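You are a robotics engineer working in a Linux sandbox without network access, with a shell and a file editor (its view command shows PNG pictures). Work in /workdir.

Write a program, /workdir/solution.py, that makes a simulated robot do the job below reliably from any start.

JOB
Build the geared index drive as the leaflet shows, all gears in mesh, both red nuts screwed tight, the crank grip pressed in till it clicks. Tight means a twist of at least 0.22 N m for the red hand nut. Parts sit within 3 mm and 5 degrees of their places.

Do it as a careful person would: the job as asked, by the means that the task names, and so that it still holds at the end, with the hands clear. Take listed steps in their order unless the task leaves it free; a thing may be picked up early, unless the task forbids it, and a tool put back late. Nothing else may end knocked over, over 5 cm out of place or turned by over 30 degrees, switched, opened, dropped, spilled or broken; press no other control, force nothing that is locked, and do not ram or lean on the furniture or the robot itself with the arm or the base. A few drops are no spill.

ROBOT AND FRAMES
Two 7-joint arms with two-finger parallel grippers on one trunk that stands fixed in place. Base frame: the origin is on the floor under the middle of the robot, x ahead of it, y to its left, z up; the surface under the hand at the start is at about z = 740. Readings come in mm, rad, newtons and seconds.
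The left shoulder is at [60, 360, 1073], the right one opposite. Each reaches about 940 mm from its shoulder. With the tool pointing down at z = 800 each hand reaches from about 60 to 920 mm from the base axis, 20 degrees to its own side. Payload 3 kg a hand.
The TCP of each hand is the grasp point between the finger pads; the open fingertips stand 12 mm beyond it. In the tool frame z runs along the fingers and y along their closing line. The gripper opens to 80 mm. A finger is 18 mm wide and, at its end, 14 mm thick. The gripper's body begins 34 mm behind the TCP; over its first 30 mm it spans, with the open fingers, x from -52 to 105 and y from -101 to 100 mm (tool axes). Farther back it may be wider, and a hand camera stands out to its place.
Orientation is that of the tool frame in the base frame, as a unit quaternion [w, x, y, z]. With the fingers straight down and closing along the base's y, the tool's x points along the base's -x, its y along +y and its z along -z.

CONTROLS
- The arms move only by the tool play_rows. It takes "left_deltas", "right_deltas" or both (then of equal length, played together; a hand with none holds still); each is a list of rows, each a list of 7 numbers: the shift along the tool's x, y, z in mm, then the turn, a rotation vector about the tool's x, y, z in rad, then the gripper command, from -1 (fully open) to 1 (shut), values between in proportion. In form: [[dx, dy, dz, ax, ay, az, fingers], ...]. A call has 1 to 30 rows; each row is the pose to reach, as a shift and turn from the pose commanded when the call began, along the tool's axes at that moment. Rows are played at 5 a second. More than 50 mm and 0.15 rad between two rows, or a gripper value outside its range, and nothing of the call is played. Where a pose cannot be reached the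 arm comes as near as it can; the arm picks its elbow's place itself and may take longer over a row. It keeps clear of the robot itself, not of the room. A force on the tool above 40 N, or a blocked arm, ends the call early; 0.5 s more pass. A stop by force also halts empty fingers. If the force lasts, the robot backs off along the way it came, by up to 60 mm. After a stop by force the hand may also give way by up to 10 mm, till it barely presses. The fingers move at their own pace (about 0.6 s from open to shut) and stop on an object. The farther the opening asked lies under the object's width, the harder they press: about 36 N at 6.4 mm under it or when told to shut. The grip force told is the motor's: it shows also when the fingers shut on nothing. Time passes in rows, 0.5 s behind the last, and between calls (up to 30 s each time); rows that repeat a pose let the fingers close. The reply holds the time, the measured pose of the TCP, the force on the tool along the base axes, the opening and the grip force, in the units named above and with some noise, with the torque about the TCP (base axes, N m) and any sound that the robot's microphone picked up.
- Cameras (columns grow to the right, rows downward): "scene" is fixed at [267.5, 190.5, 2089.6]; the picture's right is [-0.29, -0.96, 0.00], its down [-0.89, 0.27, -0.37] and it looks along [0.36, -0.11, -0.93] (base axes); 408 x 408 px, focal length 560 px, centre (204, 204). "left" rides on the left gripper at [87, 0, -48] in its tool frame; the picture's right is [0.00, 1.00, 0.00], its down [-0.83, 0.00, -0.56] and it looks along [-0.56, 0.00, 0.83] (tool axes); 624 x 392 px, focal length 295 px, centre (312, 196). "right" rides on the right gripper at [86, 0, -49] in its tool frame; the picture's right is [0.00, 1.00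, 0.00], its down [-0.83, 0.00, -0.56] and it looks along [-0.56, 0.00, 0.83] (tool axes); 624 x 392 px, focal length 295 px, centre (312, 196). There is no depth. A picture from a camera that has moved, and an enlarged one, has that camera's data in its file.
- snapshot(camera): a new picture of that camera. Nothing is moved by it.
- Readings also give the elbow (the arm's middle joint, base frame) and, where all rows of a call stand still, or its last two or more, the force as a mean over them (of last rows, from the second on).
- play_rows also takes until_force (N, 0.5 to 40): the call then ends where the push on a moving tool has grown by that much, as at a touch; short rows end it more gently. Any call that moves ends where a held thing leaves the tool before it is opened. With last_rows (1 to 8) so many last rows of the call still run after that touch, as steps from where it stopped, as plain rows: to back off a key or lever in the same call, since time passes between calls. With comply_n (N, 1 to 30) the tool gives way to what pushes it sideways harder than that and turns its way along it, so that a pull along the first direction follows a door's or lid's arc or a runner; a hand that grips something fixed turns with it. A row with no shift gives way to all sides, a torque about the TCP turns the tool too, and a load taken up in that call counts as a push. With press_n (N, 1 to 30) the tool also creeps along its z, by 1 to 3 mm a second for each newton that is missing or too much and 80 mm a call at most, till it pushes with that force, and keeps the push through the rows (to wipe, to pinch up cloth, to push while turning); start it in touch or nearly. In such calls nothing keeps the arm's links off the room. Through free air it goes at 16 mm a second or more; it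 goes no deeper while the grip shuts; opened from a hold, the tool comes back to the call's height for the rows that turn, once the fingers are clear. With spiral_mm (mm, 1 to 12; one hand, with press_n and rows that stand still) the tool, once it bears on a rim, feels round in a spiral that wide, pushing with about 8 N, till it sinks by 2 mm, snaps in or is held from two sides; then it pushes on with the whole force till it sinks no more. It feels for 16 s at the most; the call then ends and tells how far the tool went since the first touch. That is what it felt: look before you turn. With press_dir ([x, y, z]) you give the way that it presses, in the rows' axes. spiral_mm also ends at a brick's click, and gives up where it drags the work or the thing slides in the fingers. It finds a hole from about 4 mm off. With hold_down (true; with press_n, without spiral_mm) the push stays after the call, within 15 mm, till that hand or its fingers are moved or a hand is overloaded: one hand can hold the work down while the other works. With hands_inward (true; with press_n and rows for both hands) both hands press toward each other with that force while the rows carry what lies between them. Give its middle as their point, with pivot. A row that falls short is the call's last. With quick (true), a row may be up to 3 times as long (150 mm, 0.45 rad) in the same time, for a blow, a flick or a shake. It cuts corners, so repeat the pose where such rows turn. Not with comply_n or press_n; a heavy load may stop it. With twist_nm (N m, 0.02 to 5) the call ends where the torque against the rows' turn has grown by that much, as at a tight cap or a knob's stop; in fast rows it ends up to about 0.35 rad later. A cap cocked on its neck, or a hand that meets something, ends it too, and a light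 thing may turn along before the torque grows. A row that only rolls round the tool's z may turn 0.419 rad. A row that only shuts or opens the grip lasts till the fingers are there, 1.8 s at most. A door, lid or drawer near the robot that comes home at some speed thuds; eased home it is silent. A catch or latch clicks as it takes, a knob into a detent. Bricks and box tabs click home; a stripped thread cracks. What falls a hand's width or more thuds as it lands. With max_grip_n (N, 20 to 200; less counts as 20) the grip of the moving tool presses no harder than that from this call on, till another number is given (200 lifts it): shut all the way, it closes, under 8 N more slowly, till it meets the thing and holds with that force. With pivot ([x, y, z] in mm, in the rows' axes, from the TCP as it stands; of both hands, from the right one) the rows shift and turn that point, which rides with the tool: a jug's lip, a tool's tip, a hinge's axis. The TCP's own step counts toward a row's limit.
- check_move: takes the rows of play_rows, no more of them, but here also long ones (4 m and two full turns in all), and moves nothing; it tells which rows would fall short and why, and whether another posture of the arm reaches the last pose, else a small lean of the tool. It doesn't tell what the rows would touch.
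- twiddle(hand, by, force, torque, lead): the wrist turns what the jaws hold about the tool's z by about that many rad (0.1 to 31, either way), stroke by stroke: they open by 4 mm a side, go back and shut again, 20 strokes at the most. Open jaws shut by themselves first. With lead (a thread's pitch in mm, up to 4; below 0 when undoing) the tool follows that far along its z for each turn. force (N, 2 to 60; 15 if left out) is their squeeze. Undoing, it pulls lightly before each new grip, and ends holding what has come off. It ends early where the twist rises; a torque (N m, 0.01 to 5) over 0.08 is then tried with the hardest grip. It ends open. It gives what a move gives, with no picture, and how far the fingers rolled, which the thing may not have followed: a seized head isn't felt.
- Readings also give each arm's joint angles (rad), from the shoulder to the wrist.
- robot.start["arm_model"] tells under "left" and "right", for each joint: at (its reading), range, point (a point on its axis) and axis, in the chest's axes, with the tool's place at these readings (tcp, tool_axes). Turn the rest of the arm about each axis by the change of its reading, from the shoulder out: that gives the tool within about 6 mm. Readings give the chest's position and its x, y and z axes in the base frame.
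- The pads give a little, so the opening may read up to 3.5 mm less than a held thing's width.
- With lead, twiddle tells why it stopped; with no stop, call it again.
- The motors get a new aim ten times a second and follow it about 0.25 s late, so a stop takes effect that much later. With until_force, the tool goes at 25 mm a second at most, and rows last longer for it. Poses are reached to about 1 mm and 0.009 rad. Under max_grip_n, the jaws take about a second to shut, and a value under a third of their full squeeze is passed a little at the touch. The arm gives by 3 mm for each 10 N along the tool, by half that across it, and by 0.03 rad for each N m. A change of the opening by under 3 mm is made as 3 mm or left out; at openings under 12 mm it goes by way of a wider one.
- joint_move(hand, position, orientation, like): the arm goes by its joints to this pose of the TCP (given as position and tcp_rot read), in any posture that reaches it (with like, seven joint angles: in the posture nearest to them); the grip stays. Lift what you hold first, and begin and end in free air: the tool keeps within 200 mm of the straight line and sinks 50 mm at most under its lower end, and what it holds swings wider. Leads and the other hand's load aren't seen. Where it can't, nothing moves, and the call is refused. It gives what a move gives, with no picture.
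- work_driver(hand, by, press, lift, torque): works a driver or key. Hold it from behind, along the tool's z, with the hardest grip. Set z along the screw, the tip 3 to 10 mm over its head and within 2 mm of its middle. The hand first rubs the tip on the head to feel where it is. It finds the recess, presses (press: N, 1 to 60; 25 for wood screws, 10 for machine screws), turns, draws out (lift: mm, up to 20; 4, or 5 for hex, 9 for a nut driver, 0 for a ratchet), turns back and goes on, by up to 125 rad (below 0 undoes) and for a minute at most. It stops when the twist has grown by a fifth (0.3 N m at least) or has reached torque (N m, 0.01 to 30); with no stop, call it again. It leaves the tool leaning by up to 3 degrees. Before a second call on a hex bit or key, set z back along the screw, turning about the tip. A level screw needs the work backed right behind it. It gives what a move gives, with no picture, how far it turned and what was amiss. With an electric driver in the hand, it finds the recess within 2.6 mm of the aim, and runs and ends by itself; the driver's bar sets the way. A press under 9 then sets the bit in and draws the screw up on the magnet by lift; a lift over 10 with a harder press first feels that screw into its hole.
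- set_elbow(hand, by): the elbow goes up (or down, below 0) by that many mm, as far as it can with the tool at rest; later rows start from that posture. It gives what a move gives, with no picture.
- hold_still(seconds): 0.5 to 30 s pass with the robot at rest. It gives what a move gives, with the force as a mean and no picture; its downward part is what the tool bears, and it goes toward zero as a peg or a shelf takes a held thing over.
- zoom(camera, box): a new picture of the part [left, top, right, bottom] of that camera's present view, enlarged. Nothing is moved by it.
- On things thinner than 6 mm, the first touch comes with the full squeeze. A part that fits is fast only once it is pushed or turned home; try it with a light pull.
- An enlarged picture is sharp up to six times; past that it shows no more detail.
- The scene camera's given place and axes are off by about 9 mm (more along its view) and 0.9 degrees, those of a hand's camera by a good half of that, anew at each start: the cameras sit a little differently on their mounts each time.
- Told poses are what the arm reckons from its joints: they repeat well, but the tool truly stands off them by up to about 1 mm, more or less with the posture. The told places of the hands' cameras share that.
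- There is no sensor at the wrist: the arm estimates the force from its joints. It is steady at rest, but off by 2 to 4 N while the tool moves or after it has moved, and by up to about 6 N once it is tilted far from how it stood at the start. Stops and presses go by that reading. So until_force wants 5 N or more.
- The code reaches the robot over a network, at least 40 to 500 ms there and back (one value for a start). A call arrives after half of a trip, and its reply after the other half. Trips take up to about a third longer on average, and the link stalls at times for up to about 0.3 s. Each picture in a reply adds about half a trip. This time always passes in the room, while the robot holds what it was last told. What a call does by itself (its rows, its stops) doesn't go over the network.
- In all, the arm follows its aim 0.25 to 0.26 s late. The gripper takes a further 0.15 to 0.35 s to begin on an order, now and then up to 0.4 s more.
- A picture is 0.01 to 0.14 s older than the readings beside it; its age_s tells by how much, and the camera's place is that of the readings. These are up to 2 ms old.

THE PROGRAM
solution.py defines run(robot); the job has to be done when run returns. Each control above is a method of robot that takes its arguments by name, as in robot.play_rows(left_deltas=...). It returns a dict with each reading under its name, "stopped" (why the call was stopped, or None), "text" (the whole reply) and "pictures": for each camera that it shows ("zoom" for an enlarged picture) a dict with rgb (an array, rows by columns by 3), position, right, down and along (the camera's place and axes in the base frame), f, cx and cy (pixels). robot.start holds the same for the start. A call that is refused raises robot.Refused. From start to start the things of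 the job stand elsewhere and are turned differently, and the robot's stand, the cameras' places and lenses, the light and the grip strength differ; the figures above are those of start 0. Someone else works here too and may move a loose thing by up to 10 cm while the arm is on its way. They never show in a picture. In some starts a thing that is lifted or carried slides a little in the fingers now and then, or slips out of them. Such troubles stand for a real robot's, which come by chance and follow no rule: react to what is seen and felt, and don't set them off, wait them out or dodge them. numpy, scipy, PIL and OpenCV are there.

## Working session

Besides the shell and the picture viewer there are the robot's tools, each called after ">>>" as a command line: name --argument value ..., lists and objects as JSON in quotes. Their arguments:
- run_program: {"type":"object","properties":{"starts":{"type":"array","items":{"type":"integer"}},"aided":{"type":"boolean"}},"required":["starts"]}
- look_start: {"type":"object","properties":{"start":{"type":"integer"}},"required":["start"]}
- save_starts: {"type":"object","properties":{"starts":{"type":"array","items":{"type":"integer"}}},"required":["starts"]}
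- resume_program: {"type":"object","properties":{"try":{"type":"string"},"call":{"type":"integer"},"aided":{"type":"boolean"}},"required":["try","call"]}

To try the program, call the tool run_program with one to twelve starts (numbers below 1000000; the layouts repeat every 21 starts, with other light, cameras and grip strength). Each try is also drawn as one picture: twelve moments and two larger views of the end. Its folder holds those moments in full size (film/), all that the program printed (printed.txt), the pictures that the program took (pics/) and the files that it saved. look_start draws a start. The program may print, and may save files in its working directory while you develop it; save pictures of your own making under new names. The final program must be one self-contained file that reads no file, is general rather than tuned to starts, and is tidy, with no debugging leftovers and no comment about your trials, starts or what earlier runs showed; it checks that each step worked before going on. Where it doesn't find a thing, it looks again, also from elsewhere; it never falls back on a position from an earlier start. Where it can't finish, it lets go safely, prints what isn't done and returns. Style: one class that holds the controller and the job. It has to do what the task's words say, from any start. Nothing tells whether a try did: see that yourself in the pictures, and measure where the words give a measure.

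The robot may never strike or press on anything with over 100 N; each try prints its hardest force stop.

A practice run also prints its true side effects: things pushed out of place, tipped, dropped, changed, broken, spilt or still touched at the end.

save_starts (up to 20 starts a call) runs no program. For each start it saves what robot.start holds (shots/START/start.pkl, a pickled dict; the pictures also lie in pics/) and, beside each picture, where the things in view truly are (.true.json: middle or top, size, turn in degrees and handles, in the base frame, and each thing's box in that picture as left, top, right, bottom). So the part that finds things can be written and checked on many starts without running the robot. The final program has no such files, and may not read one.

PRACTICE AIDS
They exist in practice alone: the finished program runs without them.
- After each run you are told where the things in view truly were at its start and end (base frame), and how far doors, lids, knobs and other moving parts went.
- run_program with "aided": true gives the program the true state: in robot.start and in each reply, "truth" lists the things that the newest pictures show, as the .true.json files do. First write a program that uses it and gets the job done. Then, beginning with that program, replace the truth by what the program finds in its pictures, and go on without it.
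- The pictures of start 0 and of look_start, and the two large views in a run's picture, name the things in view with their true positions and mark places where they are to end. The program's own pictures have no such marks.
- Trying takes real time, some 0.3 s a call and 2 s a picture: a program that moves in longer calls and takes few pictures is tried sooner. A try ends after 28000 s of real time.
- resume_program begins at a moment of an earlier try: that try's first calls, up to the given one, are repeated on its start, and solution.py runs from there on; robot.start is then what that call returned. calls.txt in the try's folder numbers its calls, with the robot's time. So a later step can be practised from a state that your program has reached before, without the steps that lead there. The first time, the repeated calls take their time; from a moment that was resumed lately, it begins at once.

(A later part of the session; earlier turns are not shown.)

View /workdir/pics/a.png

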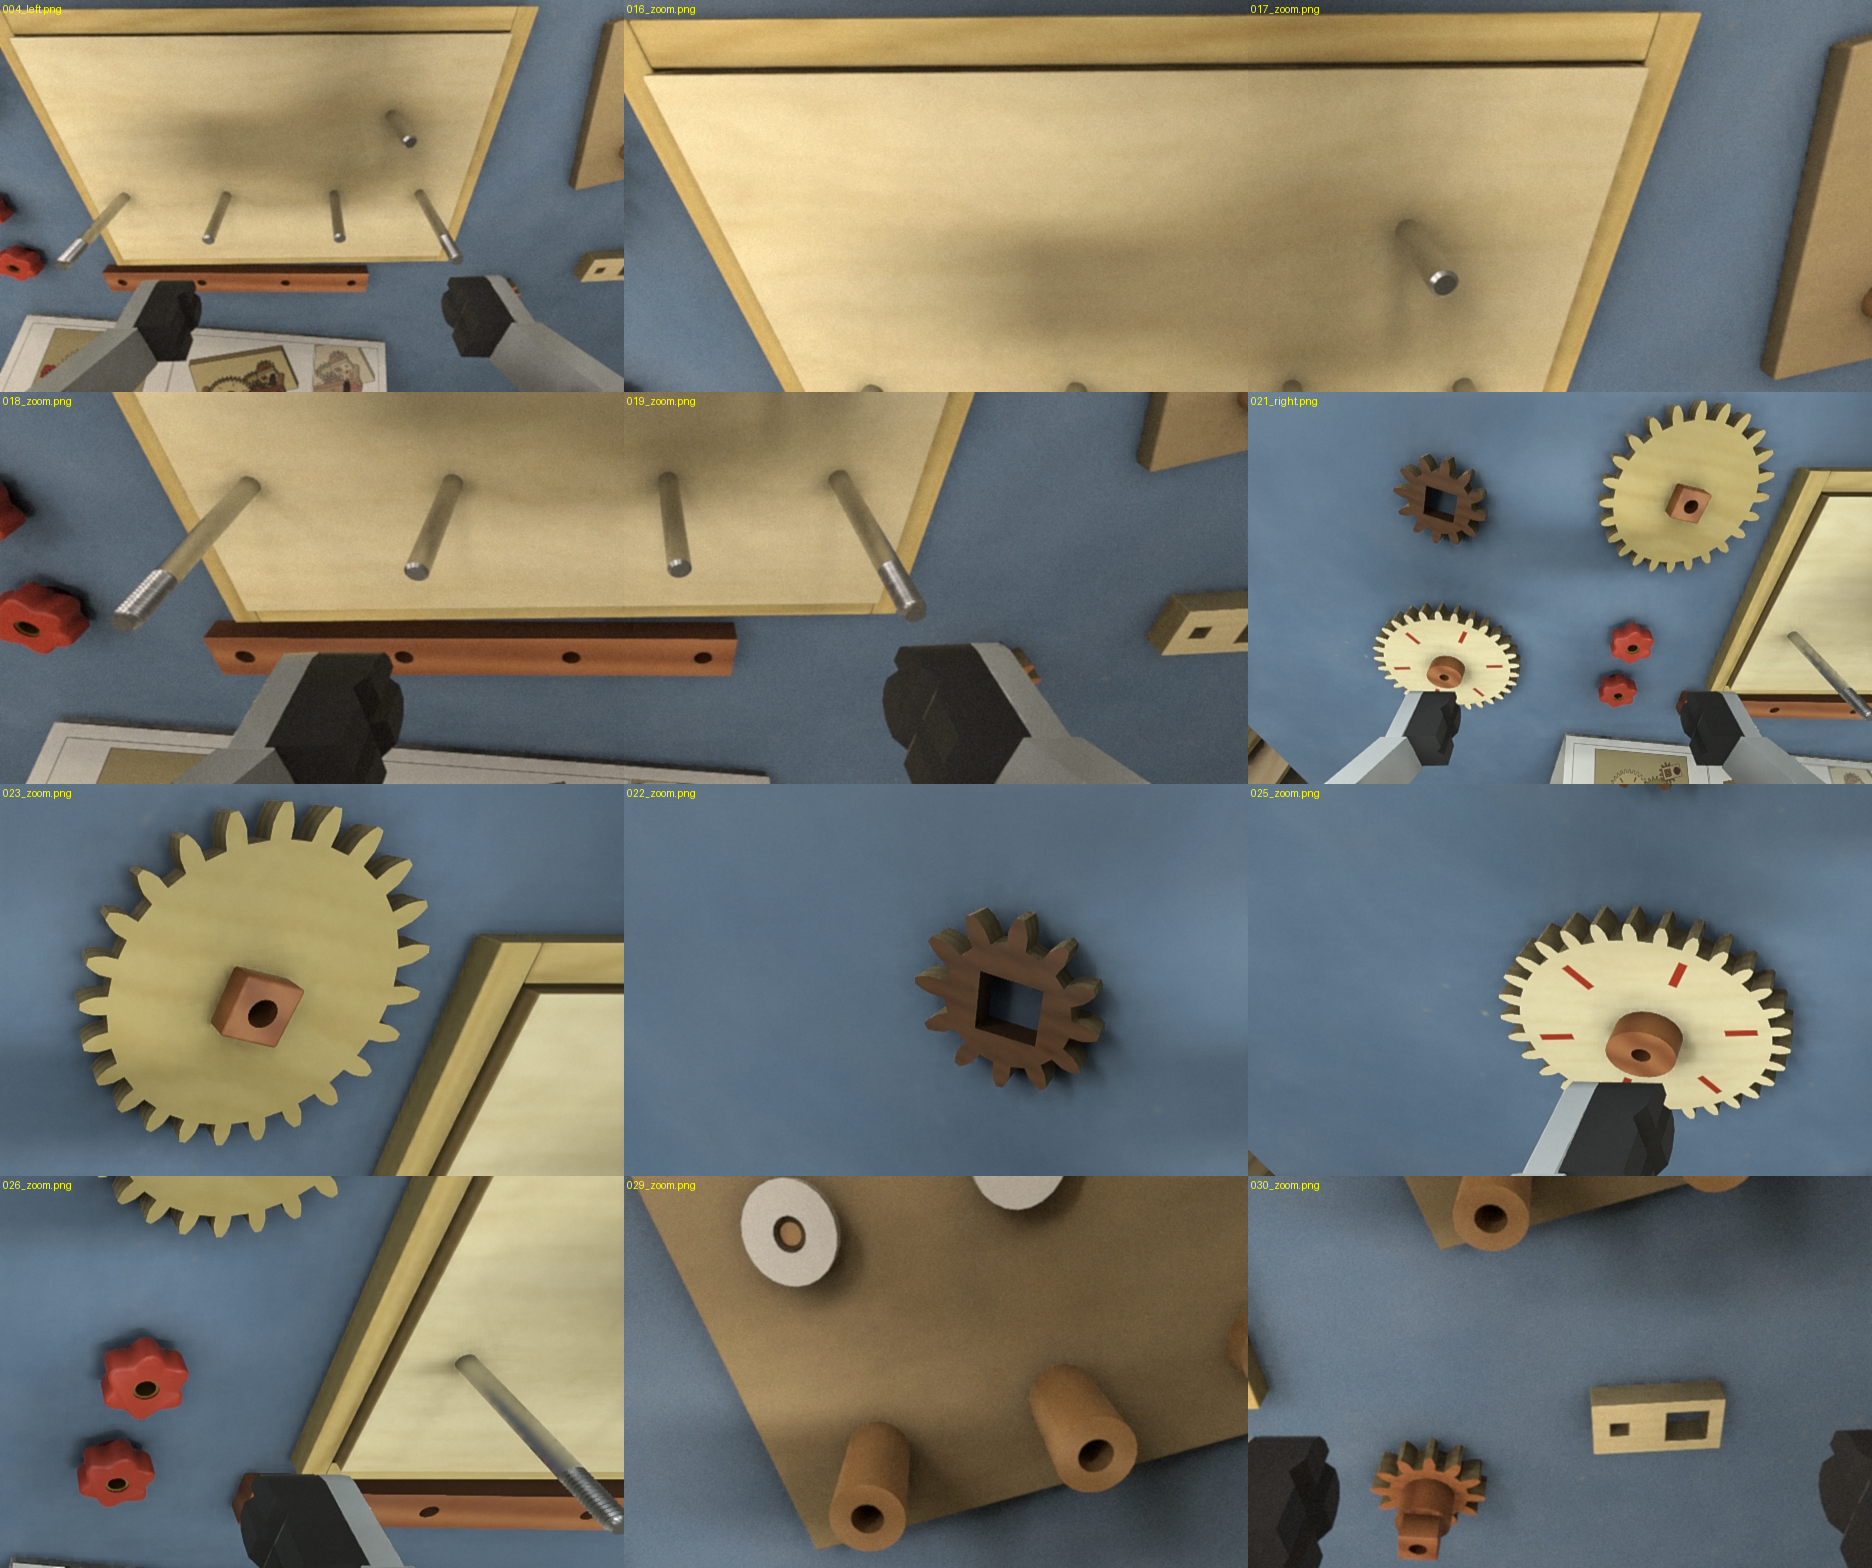

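```bash
cd /workdir; cat > explore_lib.py <<'EOF'
import numpy as np, time, pickle
from scipy.spatial.transform import Rotation as Rot
np.set_printoptions(suppress=True,precision=3,linewidth=200)
def quat(q): return Rot.from_quat([q[1],q[2],q[3],q[0]]).as_matrix()
DOWN=np.diag([-1.,1,-1])
def ori(yaw=0,tilt=0):
    return Rot.from_euler('z',yaw,degrees=True).as_matrix()@Rot.from_euler('y',-tilt,degrees=True).as_matrix()@DOWN
class C:
    def __init__(s,robot):
        s.r=robot; s.st=dict(robot.start); s.g={'left':-1,'right':-1}; s.log=[]
        s.cmd={h:s.pose(h) for h in s.g}
    def pose(s,h): return np.array(s.st[h+'_position']),quat(s.st[h+'_tcp_rot'])
    def go(s,h,p,R,hold=1,**kw):
        p=np.array(p,float)
        p0,R0=s.cmd[h]; d=R0.T@(p-p0); w=Rot.from_matrix(R0.T@R).as_rotvec()
        n=int(max(1,np.ceil(np.linalg.norm(d)/45),np.ceil(np.linalg.norm(w)/0.14)))
        rows=[[*(d*k/n),*(w*k/n),s.g[h]] for k in range(1,n+1)]
        rows+=[rows[-1]]*hold
        r=s.r.play_rows(**{h+'_deltas':rows[:30]},**kw); s.st.update(r)
        s.cmd[h]=(p,R)
        p1,R1=s.pose(h)
        print('go',h,p,'err',p1-p,Rot.from_matrix(R1@R.T).as_rotvec(),r['stopped'],r['clock'],r[h+'_joint angles'],r[h+'_contact_force'])
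        return r
    def keep(s,tag,h,p):
        s.log.append(dict(p,tag=tag,hand=h,tcp=s.pose(h) if h in s.g else None,width=s.st.get(h+'_gripper_width')))
    def snap(s,h,tag=''):
        p=s.r.snapshot(camera=h)['pictures'][h]; s.keep(tag,h,p); s.last=p; return p
    def zoom(s,h,box,tag=''):
        p=s.r.zoom(camera=h,box=[int(b) for b in box])['pictures']['zoom']; s.keep(tag,h,p); return p
    def zoom_at(s,h,X,size,tag=''):
        p=s.last; d=np.array(X)-p['position']; z=d@p['along']
        u=p['cx']+p['f']*(d@p['right'])/z; v=p['cy']+p['f']*(d@p['down'])/z
        H,W=p['rgb'].shape[:2]
        hh=min(H/2,max(H/12,p['f']*size/z/2)); hw=hh*W/H
        u=np.clip(u,hw,W-hw); v=np.clip(v,hh,H-hh)
        return s.zoom(h,[u-hw,v-hh,u+hw,v+hh],tag)
    def save(s): pickle.dump(s.log,open('log.pkl','wb'))
EOF
cat explore_lib.py > solution.py; cat >> solution.py <<'EOF'
def run(robot):
    c=C(robot)
    T={}
    for t in robot.start['truth']: T.setdefault(t['name'],[]).append(t)
    for i in range(5):
        r=robot.hold_still(seconds=0.5); print(r['left_position'],r['right_position'],r['chest position'],r['left_contact_force'])
    c.zoom('scene',[225,105,285,150],'above')
    c.zoom('scene',[165,110,225,155],'final')
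    c.zoom('scene',[120,115,180,160],'s11')
    c.zoom('scene',[225,55,290,115],'s10')
    for h,o,sg in (('left','right',1),('right','left',-1)):
        c.go(o,[550,-sg*380,1050],ori())
        for (x,y,z,yaw,tilt) in [(700,70,960,0,0),(730,70 if sg>0 else 20,900,0,0),(700,70+sg*30,930,sg*-40,0),(720,70,930,sg*-90,0),(700,70,950,sg*-135,0),(690,70,960,sg*-60,0),(700,70,930,sg*40,0),(700,70,930,sg*80,0),(680,70,950,0,-25),(680,70,950,0,15)]:
            if h=='right': y-=50
            c.go(h,[x,y,z],ori(yaw,tilt)); c.snap(h,'cal')
        c.go(h,[700,sg*200,950],ori())
        names=['crank gear','crank arm','crank grip','beech pillar','tall blue spacer','short white spacer','cherry bridge'] if sg>0 else ['middle gear','walnut pinion','marked index gear','red hand nut']
        for n in names:
            t=T[n][0]; p=np.array(t['centre']); top=t['foot_top_z'][1]
            for (dx,dz,yaw) in [(0,70,0),(0,25,0)]:
                x=min(p[0]+(25 if dz>30 else 0),830)
                if n=='cherry bridge':
                    c.go(h,[800,140,900],ori()); c.go(h,[800,100 if dz>30 else 160,880],ori()); c.snap(h,n); 
                    for dy in (-90,0,90): c.zoom_at(h,p+[0,dy,0],70,n)
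                    continue
                c.go(h,[x,p[1],900],ori(yaw))
                c.go(h,[x,p[1],max(top,790 if sg>0 else 0)+dz],ori(yaw)); c.snap(h,n)
                c.zoom_at(h,p,max(t['size'])*1.2,n)
            c.go(h,[c.cmd[h][0][0],c.cmd[h][0][1],900],ori())
        c.go(h,[600,sg*300,1000],ori())
    c.save()
EOF
```

```text
(no output)
```

>>> run_program --starts '[0]' --aided true

```text
start 0: the program ran to its end; ended at 170 s after 158 calls; force stops 0; side effects: none; picture: runs/004_start0/film.png
truly, at the start (base frame, mm): short white spacer middle [655.0, 321.0, 753.0], turned -73.0 degrees; short white spacer middle [637.0, 378.0, 753.0], turned -73.0 degrees; tall blue spacer middle [620.0, 436.0, 759.0], turned -73.0 degrees; middle gear middle [644.0, -158.0, 752.0], turned -103.0 degrees; crank gear middle [895.0, 293.0, 760.0], turned -98.0 degrees; walnut pinion middle [648.0, -308.0, 746.0], turned -109.0 degrees; marked index gear middle [796.0, -334.0, 752.0], turned -88.0 degrees; beech pillar middle [717.0, 339.0, 771.0], turned -73.0 degrees; beech pillar middle [700.0, 397.0, 771.0], turned -73.0 degrees; cherry bridge middle [861.0, 22.0, 746.0], turned -91.0 degrees; crank arm middle [848.0, 401.0, 746.0], turned -87.0 degrees; red hand nut middle [765.0, -174.0, 749.0], turned -60.0 degrees; red hand nut middle [828.0, -178.0, 749.0], turned -69.0 degrees; crank grip middle [683.0, 454.0, 771.0], turned -73.0 degrees; drive base middle [730.0, 70.0, 785.0], turned -90.0 degrees; peg board middle [668.0, 390.0, 751.0], turned -73.0 degrees
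truly, at the end (base frame, mm): middle gear middle [644.0, -158.0, 752.0], turned -103.0 degrees; crank gear middle [895.0, 293.0, 760.0], turned -98.0 degrees; walnut pinion middle [648.0, -308.0, 746.0], turned -109.0 degrees; marked index gear middle [796.0, -334.0, 752.0], turned -88.0 degrees; beech pillar middle [717.0, 339.0, 771.0], turned -73.0 degrees; beech pillar middle [700.0, 397.0, 771.0], turned -73.0 degrees; cherry bridge middle [861.0, 22.0, 746.0], turned -91.0 degrees; crank arm middle [848.0, 401.0, 746.0], turned -87.0 degrees; red hand nut middle [765.0, -174.0, 749.0], turned -60.0 degrees; red hand nut middle [828.0, -178.0, 749.0], turned -69.0 degrees; peg board middle [668.0, 390.0, 751.0], turned -73.0 degrees
.8, 0.1, -0.6]
go right [ 673. -308.  900.] err [-32.2   0.3   4.8] [-0.018 -0.028 -0.102] None 143.0 [0.099, 0.319, -0.005, 2.114, -0.035, 0.684, 0.222] [1.8, 0.0, -0.6]
go right [ 673. -308.  822.] err [-29.3  -1.3   4.3] [-0.02  -0.026 -0.102] None 144.3 [0.098, 0.485, -0.009, 2.101, -0.04, 0.531, 0.225] [1.1, 1.4, -0.5]
go right [ 648. -308.  900.] err [-31.5   3.4   3.9] [-0.02  -0.028 -0.102] None 146.5 [0.108, 0.262, -0.005, 2.204, -0.038, 0.651, 0.236] [0.5, 0.4, -1.2]
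go right [ 648. -308.  777.] err [-28.4   0.3   4.3] [-0.02  -0.026 -0.102] None 148.1 [0.106, 0.545, -0.012, 2.168, -0.045, 0.407, 0.239] [1.8, -0.4, -1.1]
go right [ 648. -308.  900.] err [-31.7   2.9   3.7] [-0.02  -0.028 -0.102] None 150.3 [0.108, 0.262, -0.005, 2.204, -0.038, 0.649, 0.234] [0.6, -0.6, -1.6]
go right [ 821. -334.  900.] err [-35.7 -14.    8.8] [-0.02  -0.026 -0.102] None 152.0 [0.037, 0.707, -0.019, 1.456, -0.012, 0.955, 0.129] [0.2, 0.7, -2.0]
go right [ 821. -334.  833.] err [-33.7 -15.5   9.3] [-0.02  -0.026 -0.102] None 153.4 [0.033, 0.815, -0.019, 1.452, -0.01, 0.848, 0.129] [1.9, 0.9, -1.1]
go right [ 796. -334.  900.] err [-35.  -11.7   8.7] [-0.022 -0.028 -0.102] None 155.4 [0.042, 0.627, -0.021, 1.595, -0.014, 0.894, 0.134] [1.6, 2.0, -0.7]
go right [ 796. -334.  788.] err [-32.1 -14.1   8.5] [-0.02  -0.026 -0.102] None 157.0 [0.037, 0.829, -0.019, 1.564, -0.012, 0.724, 0.134] [-0.7, 0.0, -0.1]
go right [ 796. -334.  900.] err [-34.8 -11.3   8.9] [-0.02  -0.026 -0.102] None 159.2 [0.042, 0.628, -0.021, 1.593, -0.012, 0.894, 0.134] [-0.2, 0.6, -1.0]
go right [ 790. -174.  900.] err [-18.9 -11.5   5.5] [-0.022 -0.028 -0.1  ] None 161.0 [0.239, 0.735, 0.01, 1.415, -0.042, 0.97, 0.37] [1.5, 0.9, -0.3]
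go right [ 790. -174.  829.] err [-16.5 -13.8   4.5] [-0.02  -0.026 -0.102] None 162.3 [0.236, 0.855, 0.009, 1.403, -0.044, 0.866, 0.37] [0.2, 0.1, -0.2]
go right [ 765. -174.  900.] err [-18.7  -9.6   4.7] [-0.022 -0.028 -0.102] None 164.3 [0.248, 0.658, 0.01, 1.55, -0.044, 0.911, 0.384] [0.6, 0.6, -0.8]
go right [ 765. -174.  784.] err [-15.3 -12.4   4.3] [-0.02  -0.026 -0.102] None 165.9 [0.246, 0.867, 0.005, 1.511, -0.047, 0.742, 0.386] [1.4, 0.2, -0.8]
go right [ 765. -174.  900.] err [-18.6  -8.9   4.7] [-0.022 -0.028 -0.102] None 168.1 [0.25, 0.66, 0.01, 1.548, -0.044, 0.913, 0.384] [0.3, 1.1, -2.0]
go right [ 600. -300. 1000.] err [-33.3  10.    2.3] [-0.02  -0.028 -0.102] None 170.3 [0.168, -0.033, -0.024, 2.306, -0.035, 0.845, 0.267] [0.8, 1.4, -0.1]
```

```bash
cd /workdir; d=runs/004_start0; head -75 $d/printed.txt | cut -c1-200; ls $d
```

```text
[603.9, 179.1, 1089.1] [630.8, -279.0, 1023.2] [-0.2, -0.1, 1072.9] [0.0, 0.0, 0.0]
[603.9, 179.1, 1089.1] [630.8, -279.0, 1023.2] [-0.2, -0.1, 1072.9] [0.0, 0.0, 0.0]
[603.9, 179.1, 1089.1] [630.8, -279.0, 1023.2] [-0.2, -0.1, 1072.9] [0.1, 0.0, 0.0]
[603.9, 179.1, 1089.2] [630.8, -279.0, 1023.2] [-0.2, -0.1, 1072.9] [0.0, 0.0, 0.0]
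[603.9, 179.1, 1089.1] [630.8, -279.0, 1023.2] [-0.2, -0.1, 1072.9] [0.1, -0.1, 0.0]
go right [ 550. -380. 1050.] err [-0.1  0.2  0. ] [ 0.    -0.002  0.   ] None 9.2 [0.003, -0.147, -0.042, 2.295, -0.007, 0.991, -0.037] [1.7, 1.8, -1.5]
go left [700.  70. 960.] err [-0.5 -0.1 -0.1] [0.    0.002 0.   ] None 11.1 [0.323, 0.583, 0.129, 1.527, -0.082, 1.038, 0.471] [0.3, 1.1, 0.1]
go left [730.  70. 900.] err [-0.4  0.5 -0.3] [0. 0. 0.] None 13.0 [0.321, 0.752, 0.113, 1.403, -0.093, 0.993, 0.457] [-0.6, 0.0, -0.3]
go left [700. 100. 930.] err [0.1 0.  0.5] [ 0.001  0.002 -0.004] None 15.3 [0.185, 0.593, 0.243, 1.604, -0.166, 0.965, -0.22] [0.6, 1.3, 0.8]
go left [720.  70. 930.] err [ 0.1 -0.1  0. ] [ 0.003  0.    -0.003] None 18.1 [0.126, 0.716, 0.382, 1.435, -0.29, 1.047, -1.005] [-0.4, 0.8, -0.9]
go left [700.  70. 950.] err [ 0.2 -0.7  0.6] [ 0.002  0.001 -0.001] None 20.6 [0.009, 0.663, 0.532, 1.518, -0.367, 1.061, -1.73] [0.6, 1.6, 0.5]
go left [690.  70. 960.] err [-0.1 -0.4  0. ] [ 0.  0. -0.] None 23.9 [0.173, 0.574, 0.318, 1.573, -0.199, 1.028, -0.501] [-0.6, 1.2, 0.2]
go left [700.  70. 930.] err [-0.4 -0.1  0.3] [0.    0.    0.002] None 27.8 [0.415, 0.616, 0.012, 1.546, -0.009, 0.979, 1.131] [-0.7, 0.0, 0.7]
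go left [700.  70. 930.] err [-0.1  0.3  0.2] [-0.003  0.     0.002] None 30.1 [0.511, 0.62, -0.108, 1.546, 0.079, 0.981, 1.778] [0.2, 0.0, -0.5]
go left [680.  70. 950.] err [-0.3  0.   0. ] [-0.002  0.003  0.   ] None 33.6 [0.279, 0.869, 0.185, 1.035, 0.04, 1.649, 0.422] [-0.3, 2.4, -0.1]
go left [680.  70. 950.] err [-0.3  0.   0.4] [-0.001  0.001 -0.004] None 35.8 [0.386, 0.44, 0.07, 1.855, -0.237, 0.623, 0.62] [1.1, 1.7, -0.7]
go left [700. 200. 950.] err [-0.5  0.3  0.6] [-0.002  0.    -0.004] None 37.8 [0.159, 0.459, 0.096, 1.752, -0.051, 0.932, 0.272] [0.8, 1.3, -0.5]
go left [830. 293. 900.] err [-0.7  0.7  0.4] [-0.002  0.    -0.004] None 39.7 [0.052, 0.923, 0.054, 1.093, -0.045, 1.126, 0.101] [-0.3, 0.0, -0.8]
go left [830. 293. 860.] err [-0.8  0.2 -0.5] [-0.002  0.    -0.004] None 40.9 [0.054, 0.979, 0.051, 1.098, -0.047, 1.065, 0.103] [0.7, 0.3, -1.1]
go left [830. 293. 900.] err [0.  0.  0.1] [-0.002 -0.002 -0.004] None 42.9 [0.054, 0.927, 0.052, 1.087, -0.045, 1.127, 0.101] [1.4, 1.4, -0.2]
go left [830. 293. 815.] err [-0.4  0.4  0. ] [-0.002  0.    -0.004] None 44.2 [0.058, 1.056, 0.047, 1.08, -0.047, 1.007, 0.101] [0.7, 1.5, -0.9]
go left [830. 293. 900.] err [-0.3  0.1  0.8] [-0.002 -0.002 -0.004] None 46.3 [0.056, 0.925, 0.049, 1.089, -0.042, 1.126, 0.099] [1.0, -0.2, -1.1]
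go left [830. 401. 900.] err [-0.9  0.4 -0.1] [-0.002  0.     0.004] None 47.8 [-0.073, 0.915, 0.033, 1.108, -0.028, 1.119, -0.04] [0.0, 0.5, -0.2]
go left [830. 401. 860.] err [-0.1  0.1 -0.1] [0.    0.    0.002] None 49.0 [-0.073, 0.974, 0.03, 1.108, -0.028, 1.061, -0.038] [0.4, 1.1, -0.3]
go left [830. 401. 900.] err [-0.4  0.4 -0.1] [0.    0.    0.002] None 50.9 [-0.073, 0.918, 0.031, 1.103, -0.026, 1.121, -0.04] [1.8, -0.1, -0.8]
go left [830. 401. 815.] err [-0.6  0.2 -0.8] [0.    0.    0.002] None 52.3 [-0.072, 1.047, 0.028, 1.096, -0.028, 1.0, -0.04] [0.0, 0.8, -1.0]
go left [830. 401. 900.] err [-0.7  0.2  0.5] [ 0.    -0.002  0.004] None 54.4 [-0.072, 0.916, 0.03, 1.105, -0.024, 1.119, -0.04] [0.6, -0.4, -0.2]
go left [708. 454. 900.] err [-0.5  0.   0. ] [-0.002 -0.002  0.004] None 55.9 [-0.197, 0.518, 0.059, 1.799, -0.038, 0.822, -0.117] [0.2, 1.8, 0.6]
go left [708. 454. 862.] err [-0.2 -0.1 -0.4] [0.    0.    0.004] None 57.1 [-0.194, 0.585, 0.054, 1.801, -0.042, 0.757, -0.115] [0.8, 1.3, -0.3]
go left [683. 454. 900.] err [-0.3 -0.2 -0.2] [ 0.    -0.002  0.004] None 59.3 [-0.204, 0.454, 0.058, 1.906, -0.035, 0.782, -0.126] [0.9, 0.6, -0.1]
go left [683. 454. 817.] err [-0.3  0.4  0.1] [0.    0.    0.004] None 60.6 [-0.197, 0.609, 0.047, 1.901, -0.044, 0.634, -0.119] [1.0, 1.8, 0.1]
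go left [683. 454. 900.] err [-0.2  0.5 -0.1] [ 0.    -0.002  0.002] None 62.7 [-0.201, 0.454, 0.054, 1.906, -0.033, 0.782, -0.127] [0.6, 0.3, -0.4]
go left [742. 339. 900.] err [-0.4  0.1  0.2] [0.    0.    0.004] None 64.9 [-0.042, 0.597, 0.084, 1.667, -0.059, 0.88, 0.068] [-0.4, 0.8, 0.5]
go left [742. 339. 864.] err [-0.8  0.4  0.1] [0.    0.    0.004] None 66.2 [-0.038, 0.653, 0.079, 1.676, -0.065, 0.817, 0.072] [0.8, -0.5, 0.2]
go left [717. 339. 900.] err [-0.1 -0.6  0.8] [0.    0.    0.004] None 68.8 [-0.044, 0.525, 0.084, 1.785, -0.056, 0.833, 0.07] [0.3, 1.4, 0.1]
go left [717. 339. 819.] err [-0.5 -0.2 -0.7] [0.    0.    0.004] None 70.9 [-0.035, 0.672, 0.072, 1.78, -0.07, 0.691, 0.079] [0.2, 1.7, 0.0]
go left [717. 339. 900.] err [-0.3 -0.3  0. ] [0.    0.    0.004] None 73.0 [-0.04, 0.527, 0.08, 1.785, -0.054, 0.831, 0.068] [0.8, 0.8, -1.4]
go left [645. 436. 900.] err [-0.3 -0.1 -0.1] [0.    0.    0.004] None 74.6 [-0.175, 0.353, 0.047, 2.07, -0.023, 0.719, -0.11] [0.7, -0.1, -0.9]
go left [645. 436. 860.] err [-0.3 -0.6 -0.4] [0.    0.    0.002] None 75.7 [-0.171, 0.431, 0.044, 2.073, -0.03, 0.637, -0.106] [0.9, 0.8, -0.5]
go left [620. 436. 900.] err [-0.6  0.  -0.2] [ 0.    -0.002  0.004] None 77.8 [-0.18, 0.291, 0.045, 2.166, -0.019, 0.684, -0.119] [1.2, 0.4, 0.2]
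go left [620. 436. 815.] err [-0.3  0.1 -0.4] [0.    0.    0.002] None 79.2 [-0.173, 0.473, 0.035, 2.159, -0.031, 0.511, -0.11] [-0.4, -0.1, -1.3]
go left [620. 436. 900.] err [-0.2 -0.2 -0.2] [0.    0.    0.002] None 81.3 [-0.176, 0.291, 0.042, 2.164, -0.017, 0.684, -0.12] [-0.2, 0.2, -0.4]
go left [680. 321. 900.] err [-0.6 -0.6 -0.2] [0.    0.    0.002] None 82.8 [-0.021, 0.431, 0.089, 1.944, -0.054, 0.77, 0.101] [0.0, 0.1, -0.9]
go left [680. 321. 860.] err [-0.6 -0.3  0.2] [0.    0.    0.004] None 84.0 [-0.016, 0.504, 0.082, 1.948, -0.061, 0.691, 0.106] [-0.2, 0.5, -1.0]
go left [655. 321. 900.] err [-0.6 -0.1 -0.5] [0.    0.    0.004] None 86.0 [-0.023, 0.37, 0.091, 2.046, -0.047, 0.728, 0.101] [0.4, -0.3, -1.3]
go left [655. 321. 815.] err [-0.6  0.2 -0.7] [0.    0.    0.004] None 87.3 [-0.01, 0.539, 0.073, 2.04, -0.07, 0.565, 0.115] [-0.2, 0.0, 0.6]
go left [655. 321. 900.] err [-0.3 -0.8 -0.1] [0.    0.    0.004] None 89.4 [-0.019, 0.368, 0.087, 2.044, -0.047, 0.73, 0.099] [1.0, 1.0, 0.8]
go left [800. 140. 900.] err [-0.6 -0.3  0. ] [0.    0.    0.002] None 91.6 [0.225, 0.923, 0.106, 1.096, -0.094, 1.126, 0.332] [1.2, -1.4, -0.7]
go left [800. 100. 880.] err [-0.9  0.  -0.5] [0.    0.    0.002] None 92.8 [0.279, 1.018, 0.106, 0.983, -0.099, 1.148, 0.379] [0.4, -0.2, -2.7]
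go left [800. 140. 900.] err [-0.5  0.7 -0.3] [-0.002 -0.002  0.004] None 95.4 [0.223, 0.923, 0.105, 1.1, -0.091, 1.122, 0.33] [0.2, 0.4, -0.7]
go left [800. 160. 880.] err [-0.2  0.4  0.2] [0.    0.    0.004] None 96.5 [0.199, 0.925, 0.101, 1.147, -0.091, 1.073, 0.305] [0.8, 0.8, -0.7]
go left [800. 160. 900.] err [-0.2  0.1  0.3] [0.    0.    0.004] None 99.0 [0.199, 0.899, 0.101, 1.141, -0.087, 1.107, 0.305] [0.5, 1.0, -2.0]
go left [ 600.  300. 1000.] err [ 0.  -0.4 -0.4] [-0.002 -0.002  0.004] None 101.2 [-0.014, 0.07, 0.127, 2.178, -0.01, 0.892, 0.12] [0.8, 0.0, -0.3]
go left [ 550.  380. 1050.] err [-0.5  0.  -0.3] [-0.002  0.     0.004] None 102.9 [-0.089, -0.147, 0.045, 2.297, 0.009, 0.993, -0.045] [0.7, 1.3, -1.0]
go right [700.  20. 960.] err [-0.2  0.3 -0.1] [-0.002  0.002  0.   ] None 105.9 [0.419, 0.742, 0.169, 1.265, -0.126, 1.147, 0.597] [0.7, -0.3, -0.7]
go right [730. -30. 900.] err [-0.4 -0.5 -0.6] [0.    0.002 0.   ] None 107.5 [0.353, 0.817, 0.148, 1.292, -0.124, 1.044, 0.518] [1.5, -1.5, -1.3]
go right [700. -10. 930.] err [0.  0.5 0.3] [0.003 0.003 0.004] None 109.8 [0.291, 0.73, 0.283, 1.384, -0.211, 1.059, -0.094] [0.2, 1.0, -0.7]
go right [720.  20. 930.] err [0.2 0.1 0. ] [-0.003  0.003 -0.001] None 112.5 [0.271, 0.887, 0.405, 1.143, -0.339, 1.178, -0.899] [1.4, 0.2, -0.7]
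go right [700.  20. 950.] err [ 0.1 -0.2 -0.1] [ 0.002 -0.001  0.004] None 115.1 [0.168, 0.819, 0.546, 1.265, -0.422, 1.168, -1.625] [0.9, -0.7, -1.1]
go right [690.  20. 960.] err [ 0.  -0.3 -0.2] [-0.001  0.002 -0.003] None 118.4 [0.307, 0.726, 0.332, 1.321, -0.241, 1.134, -0.384] [1.1, -0.5, -0.7]
go right [700.  20. 930.] err [ 0.2 -0.1  0.1] [ 0.001  0.004 -0.004] None 122.2 [0.517, 0.768, 0.026, 1.288, -0.017, 1.089, 1.244] [1.2, 0.3, -0.4]
go right [700.  20. 930.] err [-0.1 -0.1  0. ] [ 0.001  0.002 -0.003] None 124.5 [0.602, 0.766, -0.094, 1.293, 0.077, 1.086, 1.897] [1.1, 0.7, -1.8]
go right [680.  20. 950.] err [ 0.  -1.  -2.3] [-0.023 -0.025 -0.102] None 127.8 [0.429, 1.19, 0.199, 0.466, 0.042, 1.836, 0.646] [1.4, 0.0, -0.5]
go right [680.  20. 950.] err [ 0.5 -0.7 -1.7] [-0.019 -0.028 -0.101] None 130.3 [0.565, 0.574, 0.014, 1.634, -0.3, 0.74, 0.878] [1.0, 0.8, -0.6]
go right [ 700. -200.  950.] err [-22.7  -2.2   3.1] [-0.02  -0.026 -0.102] None 132.7 [0.216, 0.384, 0.042, 1.866, -0.056, 0.873, 0.393] [1.8, 0.2, -0.5]
go right [ 669. -158.  900.] err [-16.3   0.2   1.1] [-0.02  -0.026 -0.1  ] None 134.0 [0.279, 0.436, 0.058, 1.936, -0.079, 0.754, 0.489] [1.9, 1.5, -1.0]
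go right [ 669. -158.  834.] err [-14.9  -1.6   1.1] [-0.02  -0.026 -0.1  ] None 135.4 [0.284, 0.562, 0.047, 1.932, -0.093, 0.634, 0.497] [1.1, -0.1, -0.7]
go right [ 644. -158.  900.] err [-16.6   2.6   0.5] [-0.02  -0.028 -0.102] None 137.4 [0.293, 0.379, 0.061, 2.032, -0.079, 0.716, 0.51] [0.5, 0.8, -0.1]
go right [ 644. -158.  789.] err [-13.   -0.2   0.6] [-0.02  -0.026 -0.102] None 138.9 [0.302, 0.611, 0.038, 2.0, -0.105, 0.517, 0.525] [2.3, 1.1, -1.4]
go right [ 644. -158.  900.] err [-16.3   2.9   1. ] [-0.02  -0.028 -0.102] None 141.2 [0.295, 0.379, 0.059, 2.028, -0.079, 0.717, 0.508] [2.8, 0.1, -0.6]
go right [ 673. -308.  900.] err [-32.2   0.3   4.8] [-0.018 -0.028 -0.102] None 143.0 [0.099, 0.319, -0.005, 2.114, -0.035, 0.684, 0.222] [1.8, 0.0, -0.6]
go right [ 673. -308.  822.] err [-29.3  -1.3   4.3] [-0.02  -0.026 -0.102] None 144.3 [0.098, 0.485, -0.009, 2.101, -0.04, 0.531, 0.225] [1.1, 1.4, -0.5]
go right [ 648. -308.  900.] err [-31.5   3.4   3.9] [-0.02  -0.028 -0.102] None 146.5 [0.108, 0.262, -0.005, 2.204, -0.038, 0.651, 0.236] [0.5, 0.4, -1.2]
go right [ 648. -308.  777.] err [-28.4   0.3   4.3] [-0.02  -0.026 -0.102] None 148.1 [0.106, 0.545, -0.012, 2.168, -0.045, 0.407, 0.239] [1.8, -0.4, -1.1]
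go right [ 648. -308.  900.] err [-31.7   2.9   3.7] [-0.02  -0.028 -0.102] None 150.3 [0.108, 0.262, -0.005, 2.204, -0.038, 0.649, 0.234] [0.6, -0.6, -1.6]
calls.txt
film
film.png
log.pkl
pics
printed.txt
solution.py
```

```bash
cd /workdir; cat > showlog.py <<'EOF'
import sys,pickle
from PIL import Image, ImageDraw
L=pickle.load(open(sys.argv[1],'rb')); out=sys.argv[2]; cols=int(sys.argv[3]); sc=float(sys.argv[4]); idx=eval(sys.argv[5])
ims=[Image.fromarray(L[i]['rgb']) for i in idx]
ims=[m.resize((int(m.width*sc),int(m.height*sc)),Image.LANCZOS) if sc!=1 else m for m in ims]
w=max(m.width for m in ims);h=max(m.height for m in ims)
o=Image.new('RGB',(w*cols,h*((len(ims)+cols-1)//cols)))
for k,(i,m) in enumerate(zip(idx,ims)):
    ImageDraw.Draw(m).text((3,3),f"{i} {L[i]['tag']}",fill=(255,255,0))
    o.paste(m,((k%cols)*w,(k//cols)*h))
o.save(out)
EOF
python3 -c "
import pickle
L=pickle.load(open('runs/004_start0/log.pkl','rb'))
print([(i,p['tag'][-8:],int(p['f'])) for i,p in enumerate(L)])
"
python3 showlog.py runs/004_start0/log.pkl pics/a.png 2 1.8 "[0,1,2,3]"
python3 showlog.py runs/004_start0/log.pkl pics/b.png 3 1 "[15,17,19,21,23,25,27,29,33,35,37,40]"
```

```text
[(0, 'above', 3811), (1, 'final', 3811), (2, 's11', 3811), (3, 's10', 3518), (4, 'cal', 295), (5, 'cal', 295), (6, 'cal', 295), (7, 'cal', 295), (8, 'cal', 295), (9, 'cal', 295), (10, 'cal', 295), (11, 'cal', 295), (12, 'cal', 295), (13, 'cal', 295), (14, 'ank gear', 295), (15, 'ank gear', 1230), (16, 'ank gear', 295), (17, 'ank gear', 1014), (18, 'rank arm', 295), (19, 'rank arm', 1080), (20, 'rank arm', 295), (21, 'rank arm', 876), (22, 'ank grip', 295), (23, 'ank grip', 1156), (24, 'ank grip', 295), (25, 'ank grip', 980), (26, 'h pillar', 295), (27, 'h pillar', 1109), (28, 'h pillar', 295), (29, 'h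 pillar', 929), (30, 'e spacer', 295), (31, 'e spacer', 1770), (32, 'e spacer', 295), (33, 'e spacer', 1752), (34, 'e spacer', 295), (35, 'e spacer', 1770), (36, 'e spacer', 295), (37, 'e spacer', 1770), (38, 'y bridge', 295), (39, 'y bridge', 1299), (40, 'y bridge', 1305), (41, 'y bridge', 1314), (42, 'y bridge', 295), (43, 'y bridge', 1314), (44, 'y bridge', 1314), (45, 'y bridge', 1305), (46, 'cal', 295), (47, 'cal', 295), (48, 'cal', 295), (49, 'cal', 295), (50, 'cal', 295), (51, 'cal', 295), (52, 'cal', 295), (53, 'cal', 295), (54, 'cal', 295), (55, 'cal', 295), (56, 'dle gear', 295), (57, 'dle gear', 477), (58, 'dle gear', 295), (59, 'dle gear', 401), (60, 't pinion', 295), (61, 't pinion', 929), (62, 't pinion', 295), (63, 't pinion', 790), (64, 'dex gear', 295), (65, 'dex gear', 427), (66, 'dex gear', 295), (67, 'dex gear', 366), (68, 'hand nut', 295), (69, 'hand nut', 1373), (70, 'hand nut', 295), (71, 'hand nut', 1165)]
```

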